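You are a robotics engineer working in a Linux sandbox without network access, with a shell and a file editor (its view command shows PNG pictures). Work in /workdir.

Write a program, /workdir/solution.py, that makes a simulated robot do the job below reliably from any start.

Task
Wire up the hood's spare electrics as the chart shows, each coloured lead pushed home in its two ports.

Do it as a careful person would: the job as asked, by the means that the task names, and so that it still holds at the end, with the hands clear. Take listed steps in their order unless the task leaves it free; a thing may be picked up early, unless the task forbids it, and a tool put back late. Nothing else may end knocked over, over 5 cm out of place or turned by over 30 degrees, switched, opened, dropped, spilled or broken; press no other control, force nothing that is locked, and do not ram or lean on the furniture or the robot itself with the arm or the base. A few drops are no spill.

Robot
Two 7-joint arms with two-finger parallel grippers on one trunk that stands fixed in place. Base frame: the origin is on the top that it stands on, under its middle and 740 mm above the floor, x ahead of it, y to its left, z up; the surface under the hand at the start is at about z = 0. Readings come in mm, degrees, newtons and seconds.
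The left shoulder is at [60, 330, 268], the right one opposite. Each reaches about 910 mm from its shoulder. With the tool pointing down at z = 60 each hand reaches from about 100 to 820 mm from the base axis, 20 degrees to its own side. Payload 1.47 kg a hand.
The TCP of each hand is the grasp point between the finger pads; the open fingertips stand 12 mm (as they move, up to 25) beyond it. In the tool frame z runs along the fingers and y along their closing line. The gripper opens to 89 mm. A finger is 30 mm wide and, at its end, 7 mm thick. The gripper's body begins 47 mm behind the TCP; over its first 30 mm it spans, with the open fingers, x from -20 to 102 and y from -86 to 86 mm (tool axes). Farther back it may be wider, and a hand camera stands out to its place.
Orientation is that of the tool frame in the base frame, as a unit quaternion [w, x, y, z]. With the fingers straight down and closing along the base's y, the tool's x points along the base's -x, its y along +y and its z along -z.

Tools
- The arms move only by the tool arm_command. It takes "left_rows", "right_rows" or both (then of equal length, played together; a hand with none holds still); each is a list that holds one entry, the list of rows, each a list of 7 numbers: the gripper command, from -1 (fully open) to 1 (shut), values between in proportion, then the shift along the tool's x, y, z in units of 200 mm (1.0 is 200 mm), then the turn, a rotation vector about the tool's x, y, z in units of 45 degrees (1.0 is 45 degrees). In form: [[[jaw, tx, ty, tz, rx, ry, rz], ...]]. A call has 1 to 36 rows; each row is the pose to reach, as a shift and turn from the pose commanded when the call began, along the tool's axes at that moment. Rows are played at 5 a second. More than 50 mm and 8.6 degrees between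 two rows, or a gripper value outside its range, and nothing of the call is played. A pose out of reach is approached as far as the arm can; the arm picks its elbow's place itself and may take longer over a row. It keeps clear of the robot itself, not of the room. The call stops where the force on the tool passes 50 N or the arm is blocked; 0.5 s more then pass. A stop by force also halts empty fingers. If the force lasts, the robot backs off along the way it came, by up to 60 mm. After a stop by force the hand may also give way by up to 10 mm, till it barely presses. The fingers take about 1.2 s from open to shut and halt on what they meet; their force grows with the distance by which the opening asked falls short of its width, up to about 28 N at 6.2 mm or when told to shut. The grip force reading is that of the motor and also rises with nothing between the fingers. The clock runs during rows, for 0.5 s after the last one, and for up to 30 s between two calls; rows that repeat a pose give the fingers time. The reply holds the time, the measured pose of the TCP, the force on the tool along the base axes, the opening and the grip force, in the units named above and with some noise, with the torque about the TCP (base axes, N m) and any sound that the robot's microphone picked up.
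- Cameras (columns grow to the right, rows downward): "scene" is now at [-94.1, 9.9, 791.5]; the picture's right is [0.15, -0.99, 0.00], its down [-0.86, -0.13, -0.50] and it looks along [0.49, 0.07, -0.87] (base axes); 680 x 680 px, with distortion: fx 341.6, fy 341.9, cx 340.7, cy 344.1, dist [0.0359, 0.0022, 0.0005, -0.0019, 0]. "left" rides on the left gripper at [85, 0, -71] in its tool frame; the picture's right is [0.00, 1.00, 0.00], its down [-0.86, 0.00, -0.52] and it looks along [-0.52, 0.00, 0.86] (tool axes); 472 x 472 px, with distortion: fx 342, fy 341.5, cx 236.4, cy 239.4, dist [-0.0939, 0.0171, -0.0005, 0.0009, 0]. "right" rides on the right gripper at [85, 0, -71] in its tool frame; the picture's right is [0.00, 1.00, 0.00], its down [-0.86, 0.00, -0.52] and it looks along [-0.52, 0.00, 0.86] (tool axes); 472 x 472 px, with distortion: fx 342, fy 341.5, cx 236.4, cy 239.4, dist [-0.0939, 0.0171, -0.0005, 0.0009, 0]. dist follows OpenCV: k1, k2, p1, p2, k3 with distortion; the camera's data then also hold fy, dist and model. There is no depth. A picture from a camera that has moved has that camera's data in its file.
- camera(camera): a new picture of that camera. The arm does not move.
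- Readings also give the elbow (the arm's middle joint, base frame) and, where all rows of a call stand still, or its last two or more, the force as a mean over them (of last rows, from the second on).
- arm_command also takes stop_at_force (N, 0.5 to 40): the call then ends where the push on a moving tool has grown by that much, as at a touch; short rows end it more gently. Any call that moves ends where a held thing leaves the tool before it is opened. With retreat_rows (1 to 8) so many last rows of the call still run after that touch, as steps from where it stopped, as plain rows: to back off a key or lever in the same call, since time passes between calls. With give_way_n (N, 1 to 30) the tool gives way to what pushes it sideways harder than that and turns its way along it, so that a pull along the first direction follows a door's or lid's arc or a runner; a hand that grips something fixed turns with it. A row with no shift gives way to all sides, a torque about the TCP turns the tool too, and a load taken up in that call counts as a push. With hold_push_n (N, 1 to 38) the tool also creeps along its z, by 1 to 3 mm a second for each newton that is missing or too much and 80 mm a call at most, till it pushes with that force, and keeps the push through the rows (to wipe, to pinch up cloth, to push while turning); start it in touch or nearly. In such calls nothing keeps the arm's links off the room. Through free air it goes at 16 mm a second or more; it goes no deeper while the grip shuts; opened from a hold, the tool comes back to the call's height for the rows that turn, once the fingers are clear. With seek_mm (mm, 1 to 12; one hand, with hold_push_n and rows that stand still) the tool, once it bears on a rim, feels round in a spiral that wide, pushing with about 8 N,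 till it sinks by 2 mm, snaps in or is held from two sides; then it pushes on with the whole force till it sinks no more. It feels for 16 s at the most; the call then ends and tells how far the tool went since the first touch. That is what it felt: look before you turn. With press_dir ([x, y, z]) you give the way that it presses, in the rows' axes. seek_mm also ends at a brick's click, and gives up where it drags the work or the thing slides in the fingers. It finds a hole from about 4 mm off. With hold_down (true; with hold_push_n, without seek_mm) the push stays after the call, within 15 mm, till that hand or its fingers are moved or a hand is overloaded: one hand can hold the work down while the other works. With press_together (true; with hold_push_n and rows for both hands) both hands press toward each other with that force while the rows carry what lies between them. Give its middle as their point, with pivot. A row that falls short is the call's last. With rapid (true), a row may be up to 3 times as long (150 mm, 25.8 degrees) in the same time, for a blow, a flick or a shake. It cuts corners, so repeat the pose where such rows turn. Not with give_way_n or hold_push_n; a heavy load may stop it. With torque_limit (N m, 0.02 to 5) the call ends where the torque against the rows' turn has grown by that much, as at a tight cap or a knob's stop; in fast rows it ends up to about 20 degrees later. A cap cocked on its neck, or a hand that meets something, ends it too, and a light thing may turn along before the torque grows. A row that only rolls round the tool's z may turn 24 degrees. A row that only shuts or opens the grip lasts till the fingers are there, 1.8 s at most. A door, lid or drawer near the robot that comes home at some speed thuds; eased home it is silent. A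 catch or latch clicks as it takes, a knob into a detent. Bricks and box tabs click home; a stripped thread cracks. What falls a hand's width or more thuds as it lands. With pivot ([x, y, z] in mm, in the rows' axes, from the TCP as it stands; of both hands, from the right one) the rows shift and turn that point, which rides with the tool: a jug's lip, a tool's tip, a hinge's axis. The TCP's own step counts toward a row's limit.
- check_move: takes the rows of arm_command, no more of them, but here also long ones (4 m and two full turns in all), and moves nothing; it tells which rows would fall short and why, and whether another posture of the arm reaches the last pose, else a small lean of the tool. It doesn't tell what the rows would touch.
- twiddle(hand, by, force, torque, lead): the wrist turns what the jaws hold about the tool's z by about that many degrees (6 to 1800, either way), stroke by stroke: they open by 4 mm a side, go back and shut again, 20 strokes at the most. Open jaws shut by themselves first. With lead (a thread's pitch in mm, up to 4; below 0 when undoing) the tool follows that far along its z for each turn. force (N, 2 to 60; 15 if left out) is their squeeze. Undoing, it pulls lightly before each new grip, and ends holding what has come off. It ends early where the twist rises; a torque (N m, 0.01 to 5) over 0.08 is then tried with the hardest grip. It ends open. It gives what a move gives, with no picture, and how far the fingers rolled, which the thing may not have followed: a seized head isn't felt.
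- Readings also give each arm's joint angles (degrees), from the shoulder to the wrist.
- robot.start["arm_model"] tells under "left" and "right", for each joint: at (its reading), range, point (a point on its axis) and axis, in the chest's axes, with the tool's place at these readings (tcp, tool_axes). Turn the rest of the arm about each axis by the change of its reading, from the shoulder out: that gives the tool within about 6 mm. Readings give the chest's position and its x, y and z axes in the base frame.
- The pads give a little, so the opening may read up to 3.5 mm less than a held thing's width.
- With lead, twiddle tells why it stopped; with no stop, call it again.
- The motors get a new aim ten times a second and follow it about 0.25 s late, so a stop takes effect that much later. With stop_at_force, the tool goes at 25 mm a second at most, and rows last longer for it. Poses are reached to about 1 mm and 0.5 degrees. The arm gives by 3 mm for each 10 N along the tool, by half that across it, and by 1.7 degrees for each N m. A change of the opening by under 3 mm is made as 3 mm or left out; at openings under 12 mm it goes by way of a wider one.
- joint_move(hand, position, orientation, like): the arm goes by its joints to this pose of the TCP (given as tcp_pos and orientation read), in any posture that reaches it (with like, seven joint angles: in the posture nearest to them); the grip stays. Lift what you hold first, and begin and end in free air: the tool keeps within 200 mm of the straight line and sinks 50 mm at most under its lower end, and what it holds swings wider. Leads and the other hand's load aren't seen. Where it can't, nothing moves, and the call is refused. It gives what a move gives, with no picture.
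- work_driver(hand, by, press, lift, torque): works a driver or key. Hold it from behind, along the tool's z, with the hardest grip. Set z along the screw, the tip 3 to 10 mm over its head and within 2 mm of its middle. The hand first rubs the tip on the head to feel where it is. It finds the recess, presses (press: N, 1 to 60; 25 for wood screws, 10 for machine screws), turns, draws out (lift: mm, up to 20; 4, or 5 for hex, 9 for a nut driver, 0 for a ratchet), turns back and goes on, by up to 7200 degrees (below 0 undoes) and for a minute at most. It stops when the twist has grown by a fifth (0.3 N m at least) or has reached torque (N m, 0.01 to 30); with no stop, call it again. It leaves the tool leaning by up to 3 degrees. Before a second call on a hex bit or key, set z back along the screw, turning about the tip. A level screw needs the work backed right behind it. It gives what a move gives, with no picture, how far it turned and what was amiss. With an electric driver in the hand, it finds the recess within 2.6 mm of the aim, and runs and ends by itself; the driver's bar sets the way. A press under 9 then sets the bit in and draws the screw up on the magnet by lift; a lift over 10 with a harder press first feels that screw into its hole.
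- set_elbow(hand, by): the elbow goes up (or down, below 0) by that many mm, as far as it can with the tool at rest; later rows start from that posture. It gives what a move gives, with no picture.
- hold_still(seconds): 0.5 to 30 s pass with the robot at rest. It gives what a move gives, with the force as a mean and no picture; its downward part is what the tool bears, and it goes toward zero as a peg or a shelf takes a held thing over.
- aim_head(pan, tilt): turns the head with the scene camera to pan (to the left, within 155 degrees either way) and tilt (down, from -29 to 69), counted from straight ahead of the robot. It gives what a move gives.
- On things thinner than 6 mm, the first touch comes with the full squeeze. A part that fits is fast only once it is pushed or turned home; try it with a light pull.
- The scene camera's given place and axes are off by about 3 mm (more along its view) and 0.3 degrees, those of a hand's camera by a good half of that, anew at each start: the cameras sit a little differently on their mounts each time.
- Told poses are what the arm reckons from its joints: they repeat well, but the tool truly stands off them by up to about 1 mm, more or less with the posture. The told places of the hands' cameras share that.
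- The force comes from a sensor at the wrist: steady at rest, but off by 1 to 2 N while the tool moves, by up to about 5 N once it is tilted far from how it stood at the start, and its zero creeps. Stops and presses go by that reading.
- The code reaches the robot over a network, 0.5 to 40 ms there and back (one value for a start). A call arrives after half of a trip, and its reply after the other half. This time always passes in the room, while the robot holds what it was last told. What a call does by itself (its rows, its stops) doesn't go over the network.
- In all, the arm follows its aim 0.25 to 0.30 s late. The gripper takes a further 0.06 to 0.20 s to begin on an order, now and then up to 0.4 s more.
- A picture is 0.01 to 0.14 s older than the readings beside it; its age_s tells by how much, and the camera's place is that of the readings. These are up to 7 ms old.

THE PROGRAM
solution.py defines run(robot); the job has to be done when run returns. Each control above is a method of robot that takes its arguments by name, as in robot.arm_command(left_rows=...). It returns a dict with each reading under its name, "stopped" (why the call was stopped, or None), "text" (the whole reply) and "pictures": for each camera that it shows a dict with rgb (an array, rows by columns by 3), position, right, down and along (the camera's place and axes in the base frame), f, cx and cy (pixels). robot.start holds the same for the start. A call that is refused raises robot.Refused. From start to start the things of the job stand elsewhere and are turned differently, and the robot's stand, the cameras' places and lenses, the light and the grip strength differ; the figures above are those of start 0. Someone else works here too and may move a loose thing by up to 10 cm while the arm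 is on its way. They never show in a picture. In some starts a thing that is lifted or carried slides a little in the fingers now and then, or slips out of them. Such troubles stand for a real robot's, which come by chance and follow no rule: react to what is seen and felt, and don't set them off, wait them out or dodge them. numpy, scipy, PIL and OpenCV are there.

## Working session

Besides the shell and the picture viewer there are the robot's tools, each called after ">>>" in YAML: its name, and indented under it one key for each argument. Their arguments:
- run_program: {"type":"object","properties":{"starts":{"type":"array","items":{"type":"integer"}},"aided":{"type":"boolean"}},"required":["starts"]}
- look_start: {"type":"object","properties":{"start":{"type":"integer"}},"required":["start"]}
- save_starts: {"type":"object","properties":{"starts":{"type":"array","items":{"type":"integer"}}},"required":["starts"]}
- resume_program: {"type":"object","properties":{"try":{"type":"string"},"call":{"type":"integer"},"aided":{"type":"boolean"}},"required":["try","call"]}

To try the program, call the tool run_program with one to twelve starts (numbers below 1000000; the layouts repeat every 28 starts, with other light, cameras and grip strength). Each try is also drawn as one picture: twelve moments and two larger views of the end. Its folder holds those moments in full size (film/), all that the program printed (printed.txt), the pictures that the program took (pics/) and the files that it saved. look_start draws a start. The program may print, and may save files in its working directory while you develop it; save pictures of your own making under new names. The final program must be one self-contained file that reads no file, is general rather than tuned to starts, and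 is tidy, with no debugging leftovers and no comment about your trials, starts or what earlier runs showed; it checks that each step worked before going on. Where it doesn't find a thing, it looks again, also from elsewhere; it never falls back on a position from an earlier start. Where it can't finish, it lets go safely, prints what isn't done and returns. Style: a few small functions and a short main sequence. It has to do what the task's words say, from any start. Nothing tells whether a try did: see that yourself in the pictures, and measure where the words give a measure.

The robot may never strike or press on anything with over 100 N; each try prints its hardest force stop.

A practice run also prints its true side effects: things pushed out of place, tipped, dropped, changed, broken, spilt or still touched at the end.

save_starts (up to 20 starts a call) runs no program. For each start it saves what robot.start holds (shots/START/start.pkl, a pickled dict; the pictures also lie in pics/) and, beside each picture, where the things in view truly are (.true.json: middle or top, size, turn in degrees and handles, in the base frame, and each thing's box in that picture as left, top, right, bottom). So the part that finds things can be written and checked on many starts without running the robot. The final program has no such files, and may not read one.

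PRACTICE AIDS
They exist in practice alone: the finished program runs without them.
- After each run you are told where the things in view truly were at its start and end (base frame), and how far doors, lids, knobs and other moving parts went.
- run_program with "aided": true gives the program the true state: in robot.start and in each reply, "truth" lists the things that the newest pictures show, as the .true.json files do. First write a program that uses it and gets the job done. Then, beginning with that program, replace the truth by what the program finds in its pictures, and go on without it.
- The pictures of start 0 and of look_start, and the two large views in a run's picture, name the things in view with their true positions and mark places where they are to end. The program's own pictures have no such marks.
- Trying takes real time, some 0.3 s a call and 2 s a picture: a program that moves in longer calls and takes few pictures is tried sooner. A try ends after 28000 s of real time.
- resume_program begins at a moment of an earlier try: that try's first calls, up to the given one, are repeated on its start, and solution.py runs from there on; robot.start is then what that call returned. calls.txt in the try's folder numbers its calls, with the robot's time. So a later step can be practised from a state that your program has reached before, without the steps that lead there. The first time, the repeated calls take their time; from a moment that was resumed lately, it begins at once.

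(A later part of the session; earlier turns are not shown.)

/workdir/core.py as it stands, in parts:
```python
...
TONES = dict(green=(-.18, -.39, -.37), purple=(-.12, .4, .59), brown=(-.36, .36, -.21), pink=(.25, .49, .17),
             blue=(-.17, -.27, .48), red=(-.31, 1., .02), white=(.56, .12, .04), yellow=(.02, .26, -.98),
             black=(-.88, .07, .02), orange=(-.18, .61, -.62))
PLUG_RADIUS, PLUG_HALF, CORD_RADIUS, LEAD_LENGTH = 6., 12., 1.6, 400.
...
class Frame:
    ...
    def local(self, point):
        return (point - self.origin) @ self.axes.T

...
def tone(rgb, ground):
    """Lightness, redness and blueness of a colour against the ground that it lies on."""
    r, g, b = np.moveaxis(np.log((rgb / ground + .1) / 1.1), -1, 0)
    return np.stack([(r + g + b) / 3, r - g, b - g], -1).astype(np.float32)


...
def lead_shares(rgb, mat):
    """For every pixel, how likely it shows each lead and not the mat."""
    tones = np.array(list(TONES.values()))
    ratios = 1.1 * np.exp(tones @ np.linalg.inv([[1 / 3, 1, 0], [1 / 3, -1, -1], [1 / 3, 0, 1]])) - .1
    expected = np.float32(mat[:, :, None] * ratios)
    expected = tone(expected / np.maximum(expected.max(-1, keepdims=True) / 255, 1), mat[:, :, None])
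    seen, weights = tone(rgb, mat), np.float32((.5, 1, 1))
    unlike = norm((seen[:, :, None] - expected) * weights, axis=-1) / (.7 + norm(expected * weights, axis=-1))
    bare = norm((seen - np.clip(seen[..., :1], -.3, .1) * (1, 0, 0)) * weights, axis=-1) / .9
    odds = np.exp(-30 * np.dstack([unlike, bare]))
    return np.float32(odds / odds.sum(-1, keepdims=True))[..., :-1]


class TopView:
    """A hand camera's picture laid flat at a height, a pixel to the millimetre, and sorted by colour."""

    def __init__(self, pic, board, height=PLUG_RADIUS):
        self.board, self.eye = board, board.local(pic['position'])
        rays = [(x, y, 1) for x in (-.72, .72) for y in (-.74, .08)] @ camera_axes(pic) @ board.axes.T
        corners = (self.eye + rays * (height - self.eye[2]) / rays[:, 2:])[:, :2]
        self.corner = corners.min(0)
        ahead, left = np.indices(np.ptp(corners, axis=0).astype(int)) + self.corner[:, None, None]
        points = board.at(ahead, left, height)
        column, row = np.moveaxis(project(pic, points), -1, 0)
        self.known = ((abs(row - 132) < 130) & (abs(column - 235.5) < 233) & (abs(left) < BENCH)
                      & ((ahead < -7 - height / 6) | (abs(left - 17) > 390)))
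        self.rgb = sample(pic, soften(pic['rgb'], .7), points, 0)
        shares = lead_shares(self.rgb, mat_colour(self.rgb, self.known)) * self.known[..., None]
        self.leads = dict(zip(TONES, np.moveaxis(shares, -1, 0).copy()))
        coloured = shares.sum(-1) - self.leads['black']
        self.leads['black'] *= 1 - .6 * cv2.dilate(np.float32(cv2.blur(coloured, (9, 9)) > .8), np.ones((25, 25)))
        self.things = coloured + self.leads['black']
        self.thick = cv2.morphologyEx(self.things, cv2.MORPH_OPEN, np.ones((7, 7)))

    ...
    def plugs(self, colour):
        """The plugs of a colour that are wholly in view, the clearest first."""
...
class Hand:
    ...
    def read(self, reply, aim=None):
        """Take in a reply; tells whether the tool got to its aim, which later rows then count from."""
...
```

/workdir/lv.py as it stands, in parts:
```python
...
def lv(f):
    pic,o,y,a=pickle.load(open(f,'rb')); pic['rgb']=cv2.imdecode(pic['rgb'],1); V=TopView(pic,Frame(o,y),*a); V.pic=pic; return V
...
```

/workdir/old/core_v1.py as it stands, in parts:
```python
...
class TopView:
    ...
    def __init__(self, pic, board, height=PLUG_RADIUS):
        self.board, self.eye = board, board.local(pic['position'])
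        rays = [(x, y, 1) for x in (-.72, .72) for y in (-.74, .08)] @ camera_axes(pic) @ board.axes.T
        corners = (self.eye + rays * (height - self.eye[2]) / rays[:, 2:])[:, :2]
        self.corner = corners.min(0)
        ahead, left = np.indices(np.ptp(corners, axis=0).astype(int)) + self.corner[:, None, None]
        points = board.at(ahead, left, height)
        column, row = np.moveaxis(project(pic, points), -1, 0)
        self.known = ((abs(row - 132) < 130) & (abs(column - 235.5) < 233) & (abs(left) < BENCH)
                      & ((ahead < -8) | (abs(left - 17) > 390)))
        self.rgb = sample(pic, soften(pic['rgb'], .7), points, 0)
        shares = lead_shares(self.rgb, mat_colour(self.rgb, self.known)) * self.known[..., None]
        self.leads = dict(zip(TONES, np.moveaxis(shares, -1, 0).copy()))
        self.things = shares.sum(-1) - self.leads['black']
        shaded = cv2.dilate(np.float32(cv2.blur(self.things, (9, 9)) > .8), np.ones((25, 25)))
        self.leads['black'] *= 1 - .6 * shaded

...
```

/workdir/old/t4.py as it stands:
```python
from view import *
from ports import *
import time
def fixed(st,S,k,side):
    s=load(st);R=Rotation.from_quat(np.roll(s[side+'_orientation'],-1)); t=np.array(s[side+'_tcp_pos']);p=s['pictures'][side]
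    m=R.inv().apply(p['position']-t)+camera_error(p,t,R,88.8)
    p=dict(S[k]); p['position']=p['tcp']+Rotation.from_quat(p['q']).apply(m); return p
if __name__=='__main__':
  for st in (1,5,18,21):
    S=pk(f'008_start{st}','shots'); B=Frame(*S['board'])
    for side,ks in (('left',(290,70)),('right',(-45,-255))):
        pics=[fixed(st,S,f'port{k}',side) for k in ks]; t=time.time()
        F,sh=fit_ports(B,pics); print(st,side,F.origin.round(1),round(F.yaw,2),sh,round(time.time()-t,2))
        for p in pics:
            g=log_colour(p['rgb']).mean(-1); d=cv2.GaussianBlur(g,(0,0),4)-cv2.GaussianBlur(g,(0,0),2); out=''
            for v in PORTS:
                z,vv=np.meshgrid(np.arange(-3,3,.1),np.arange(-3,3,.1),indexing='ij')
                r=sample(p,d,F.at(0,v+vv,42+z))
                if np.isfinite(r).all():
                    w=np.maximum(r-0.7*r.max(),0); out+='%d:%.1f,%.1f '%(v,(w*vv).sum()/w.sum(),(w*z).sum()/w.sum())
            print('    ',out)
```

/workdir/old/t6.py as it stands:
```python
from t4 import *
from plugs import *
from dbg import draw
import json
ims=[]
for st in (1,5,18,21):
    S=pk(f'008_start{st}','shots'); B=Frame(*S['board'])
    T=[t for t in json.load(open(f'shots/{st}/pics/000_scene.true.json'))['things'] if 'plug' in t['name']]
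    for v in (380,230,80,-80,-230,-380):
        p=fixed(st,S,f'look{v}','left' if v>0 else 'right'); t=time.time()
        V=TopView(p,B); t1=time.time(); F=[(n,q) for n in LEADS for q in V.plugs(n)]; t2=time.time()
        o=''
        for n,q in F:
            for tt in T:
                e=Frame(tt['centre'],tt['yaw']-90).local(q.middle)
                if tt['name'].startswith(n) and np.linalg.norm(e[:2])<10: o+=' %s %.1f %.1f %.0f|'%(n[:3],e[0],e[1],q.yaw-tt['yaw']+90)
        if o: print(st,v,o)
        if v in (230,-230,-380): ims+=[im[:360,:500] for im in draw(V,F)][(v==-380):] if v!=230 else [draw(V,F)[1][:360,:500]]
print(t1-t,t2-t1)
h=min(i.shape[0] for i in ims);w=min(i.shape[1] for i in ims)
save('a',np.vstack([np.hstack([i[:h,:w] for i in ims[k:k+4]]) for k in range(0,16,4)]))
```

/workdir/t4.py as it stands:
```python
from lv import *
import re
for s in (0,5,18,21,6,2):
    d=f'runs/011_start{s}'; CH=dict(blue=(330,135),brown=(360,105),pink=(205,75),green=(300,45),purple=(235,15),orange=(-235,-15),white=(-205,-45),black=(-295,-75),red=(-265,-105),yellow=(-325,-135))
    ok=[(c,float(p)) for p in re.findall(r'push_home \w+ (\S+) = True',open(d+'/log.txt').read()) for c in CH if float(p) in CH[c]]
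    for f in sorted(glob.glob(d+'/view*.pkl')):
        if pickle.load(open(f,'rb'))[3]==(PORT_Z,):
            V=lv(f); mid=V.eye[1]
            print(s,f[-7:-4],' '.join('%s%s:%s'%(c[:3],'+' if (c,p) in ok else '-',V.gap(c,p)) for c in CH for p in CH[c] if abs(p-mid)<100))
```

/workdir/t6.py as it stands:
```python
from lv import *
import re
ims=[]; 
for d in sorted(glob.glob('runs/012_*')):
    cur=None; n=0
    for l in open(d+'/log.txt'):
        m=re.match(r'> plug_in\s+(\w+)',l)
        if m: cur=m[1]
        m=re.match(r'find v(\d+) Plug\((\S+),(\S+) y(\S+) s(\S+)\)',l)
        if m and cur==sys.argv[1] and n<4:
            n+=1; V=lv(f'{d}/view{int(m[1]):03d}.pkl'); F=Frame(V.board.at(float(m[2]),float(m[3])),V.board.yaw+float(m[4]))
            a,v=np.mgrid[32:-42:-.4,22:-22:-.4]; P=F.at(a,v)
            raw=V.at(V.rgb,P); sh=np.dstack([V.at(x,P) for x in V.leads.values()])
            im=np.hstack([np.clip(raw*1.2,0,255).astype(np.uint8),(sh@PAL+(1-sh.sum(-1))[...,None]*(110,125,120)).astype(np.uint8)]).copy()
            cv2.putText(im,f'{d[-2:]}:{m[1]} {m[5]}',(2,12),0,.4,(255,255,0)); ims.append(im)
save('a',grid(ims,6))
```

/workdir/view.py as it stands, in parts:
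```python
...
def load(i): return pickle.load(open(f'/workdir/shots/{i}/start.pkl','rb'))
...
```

```bash
cd /workdir && cp core.py old/core_v2.py && cat > mkset.py <<'E'
# dataset: (view file, colour, true plug frame or None, colours fully seated)
import re,glob,pickle,sys
out=[]
for d in sorted(glob.glob('runs/012_*')):
    cur=None; n={}; last=None
    for l in open(d+'/log.txt'):
        m=re.match(r'> plug_in\s+(\w+)',l)
        if m: cur=m[1]
        if l.startswith('> check'): break
        if l.startswith('< plug_in = None'): n[cur]=n.get(cur,0)+1
        m=re.match(r'find v(\d+) Plug\((\S+),(\S+) y(\S+) s(\S+)\)',l)
        if m: out.append([f'{d}/view{int(m[1]):03d}.pkl',cur,tuple(map(float,m.groups()[1:])),[c for c in n if n[c]==2]])
# thin out repeats
keep=[]
for o in out:
    if not any(k[0][:17]==o[0][:17] and k[1]==o[1] and abs(k[2][0]-o[2][0])+abs(k[2][1]-o[2][1])<8 for k in keep): keep.append(o)
pickle.dump(keep,open('set.pkl','wb')); print(len(out),len(keep))
E
python mkset.py
cat > t8.py <<'E'
from lv import *
from multiprocessing import Pool
import collections
cv2.setNumThreads(1)
S=pickle.load(open('set.pkl','rb'))
def f(o):
    V=lv(o[0]); near=[p.score for p in V.plugs(o[1]) if norm(V.board.local(p.middle)[:2]-o[2][:2])<12]
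    return o,max(near+[0]),[(round(p.score,2),c,o[0][14:16]+':'+o[0][-7:-4]) for c in o[3] for p in V.plugs(c)]
if __name__=='__main__':
    R=Pool(2).map(f,S); T=collections.defaultdict(list)
    for o,s,_ in R: T[o[1]].append(s)
    for c in T: print(c,len(T[c]),np.round(sorted(T[c])[:5],2),'med %.2f'%np.median(T[c]))
    print('low',[(o[0][14:16]+':'+o[0][-7:-4],o[1],round(s,2)) for o,s,_ in R if s<.6])
    F=sorted([x for r in R for x in r[2]],reverse=True); print(len(F),F[:14])
E
time python t8.py
```

```text
194 171
brown 16 [0.64 0.68 0.83 0.83 0.84] med 0.85
blue 15 [0.65 0.83 0.86 0.86 0.87] med 0.87
pink 20 [0.41 0.5  0.76 0.77 0.77] med 0.87
purple 19 [0.63 0.68 0.79 0.8  0.84] med 0.86
green 13 [0.81 0.85 0.87 0.88 0.88] med 0.88
yellow 12 [0.81 0.82 0.83 0.83 0.83] med 0.84
white 15 [0.52 0.52 0.6  0.65 0.68] med 0.72
red 26 [0.4  0.44 0.45 0.6  0.61] med 0.84
orange 15 [0.56 0.58 0.7  0.8  0.82] med 0.83
black 20 [0.4  0.46 0.47 0.53 0.6 ] med 0.72
low [('28:032', 'red', np.float64(0.4)), ('28:046', 'orange', np.float64(0.56)), ('28:048', 'orange', np.float64(0.58)), ('28:073', 'black', np.float64(0.46)), ('28:076', 'black', np.float64(0.47)), ('29:012', 'pink', np.float64(0.5)), ('29:013', 'pink', np.float64(0.41)), ('29:030', 'white', np.float64(0.52)), ('31:039', 'red', np.float64(0.44)), ('31:050', 'red', np.float64(0.45)), ('34:030', 'white', np.float64(0.6)), ('34:038', 'black', np.float64(0.53)), ('46:024', 'white', np.float64(0.52)), ('53:039', 'black', np.float64(0.4))]
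174 [(np.float64(0.89), 'purple', '46:030'), (np.float64(0.89), 'purple', '46:016'), (np.float64(0.52), 'purple', '46:014'), (np.float64(0.52), 'pink', '28:032'), (np.float64(0.51), 'purple', '31:018'), (np.float64(0.5), 'pink', '29:036'), (np.float64(0.5), 'pink', '29:035'), (np.float64(0.5), 'pink', '28:015'), (np.float64(0.5), 'pink', '28:014'), (np.float64(0.5), 'green', '29:042'), (np.float64(0.49), 'yellow', '31:056'), (np.float64(0.49), 'red', '28:073'), (np.float64(0.49), 'purple', '53:023'), (np.float64(0.49), 'purple', '34:017')]
real	1m9.116s
user	2m13.315s
sys	0m2.820s
```

```bash
cd /workdir && python - <<'E'
s=open('core.py').read()
a=s.index("    seen, weights = tone(rgb, mat), np.float32((.5, 1, 1))"); b=s.index("class TopView")
s=s[:a]+'''    expected = np.insert(expected, len(TONES), (-.15, 0, 0), 2)
    off = tone(rgb, mat)[:, :, None] - expected
    off[..., 0] = .35 * np.maximum(abs(off[..., 0]) - np.r_[[.15] * 6, .35, .15, .35, .15, .25], 0)
    odds = np.exp(-45 * norm(off, axis=-1) / (.7 + norm(expected[..., 1:], axis=-1)))
    return np.float32(odds / odds.sum(-1, keepdims=True))[..., :-1]


'''+s[b:]
s=s.replace("white=(.56, .12, .04)","white=(.5, .12, .04)").replace("black=(-.88, .07, .02)","black=(-.8, .09, .04)")
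a=s.index("        coloured = shares.sum(-1)"); b=s.index("        self.thick = ")
s=s[:a]+"        self.things = shares.sum(-1)\n"+s[b:]
open('core.py','w').write(s)
E
python t6.py black; cp v/a.png v/b.png; python t6.py white; python - <<'E'
import cv2,numpy as np
cv2.imwrite('/workdir/v/a.png',np.vstack([cv2.imread('/workdir/v/b.png'),cv2.imread('/workdir/v/a.png')]))
E
python t8.py | sed 's/np.float64//g'
```

```text
brown 16 [0.65 0.72 0.85 0.86 0.86] med 0.86
blue 15 [0.66 0.83 0.88 0.88 0.88] med 0.88
pink 20 [0.44 0.49 0.79 0.8  0.8 ] med 0.88
purple 19 [0.61 0.66 0.79 0.8  0.84] med 0.87
green 13 [0.84 0.87 0.89 0.89 0.89] med 0.90
yellow 12 [0.82 0.83 0.84 0.84 0.84] med 0.85
white 15 [0.63 0.72 0.74 0.84 0.85] med 0.86
red 26 [0.   0.43 0.44 0.59 0.59] med 0.83
orange 15 [0.   0.59 0.71 0.81 0.83] med 0.84
black 20 [0.45 0.67 0.73 0.75 0.77] med 0.81
low [('28:032', 'red', 0), ('28:046', 'orange', 0), ('28:048', 'orange', (0.59)), ('29:012', 'pink', (0.49)), ('29:013', 'pink', (0.44)), ('31:039', 'red', (0.43)), ('31:050', 'red', (0.44)), ('46:028', 'red', (0.59)), ('53:039', 'black', (0.45)), ('53:065', 'red', (0.59))]
206 [((0.89), 'purple', '46:030'), ((0.89), 'purple', '46:016'), ((0.52), 'purple', '46:014'), ((0.52), 'brown', '34:018'), ((0.51), 'white', '46:035'), ((0.5), 'pink', '29:035'), ((0.5), 'pink', '28:032'), ((0.5), 'green', '28:036'), ((0.49), 'yellow', '31:056'), ((0.49), 'purple', '53:023'), ((0.49), 'purple', '34:017'), ((0.49), 'purple', '31:018'), ((0.49), 'pink', '29:036'), ((0.49), 'pink', '28:015')]
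```

View /workdir/v/a.png

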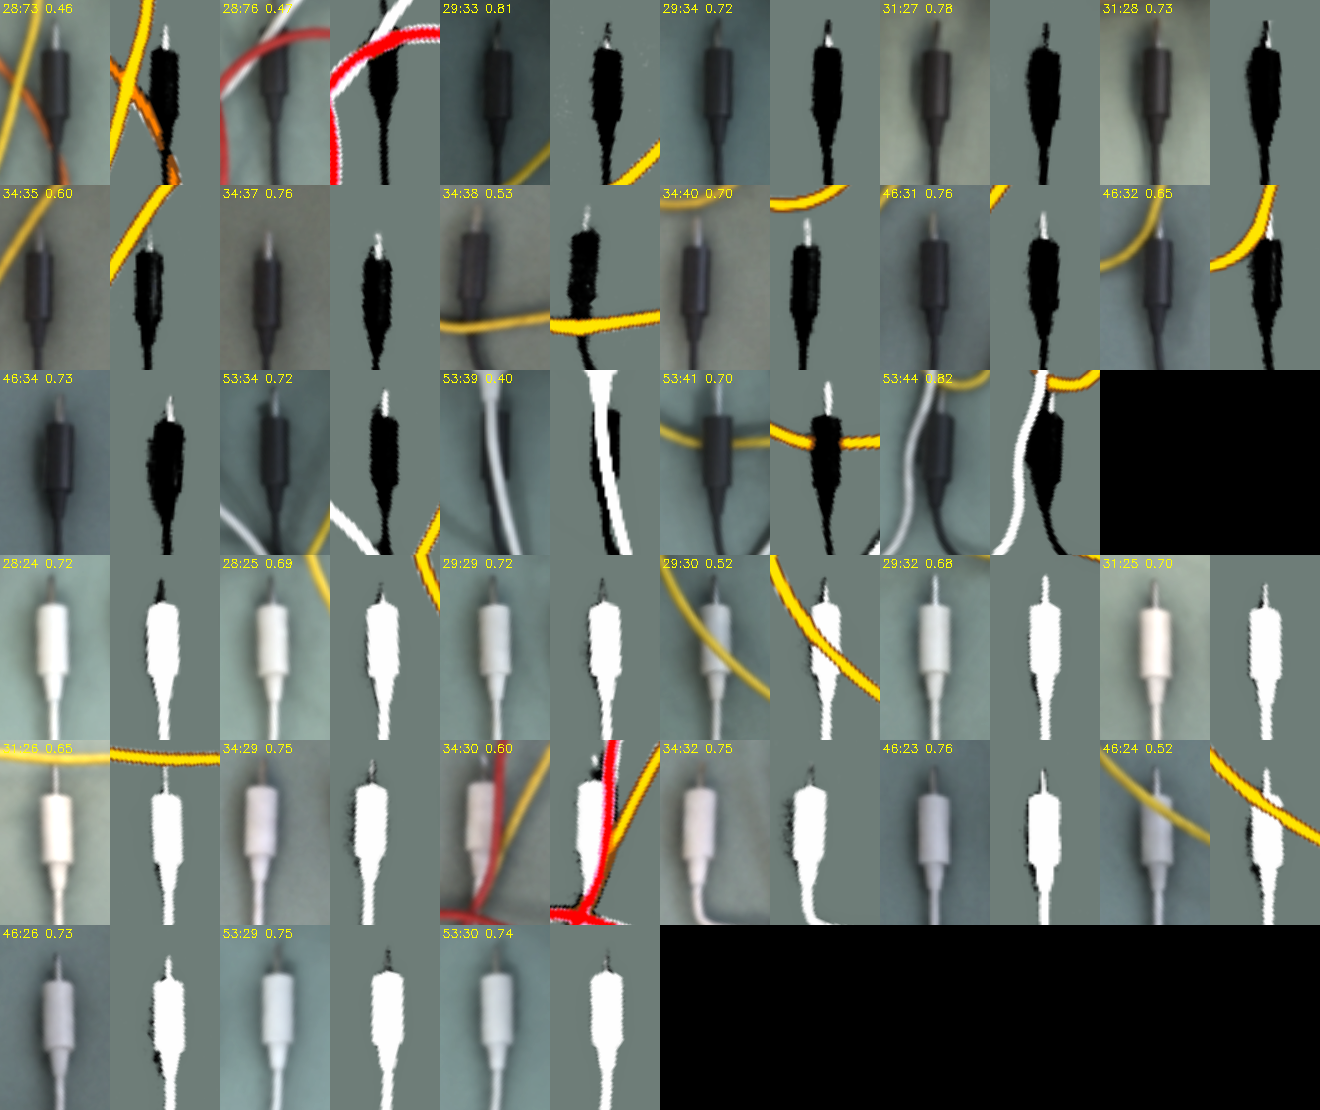

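```bash
cd /workdir && python lv.py both 011_start5:1,20 28:32,46 29:13,20 31:39 53:39
```

```text
(no output)
```

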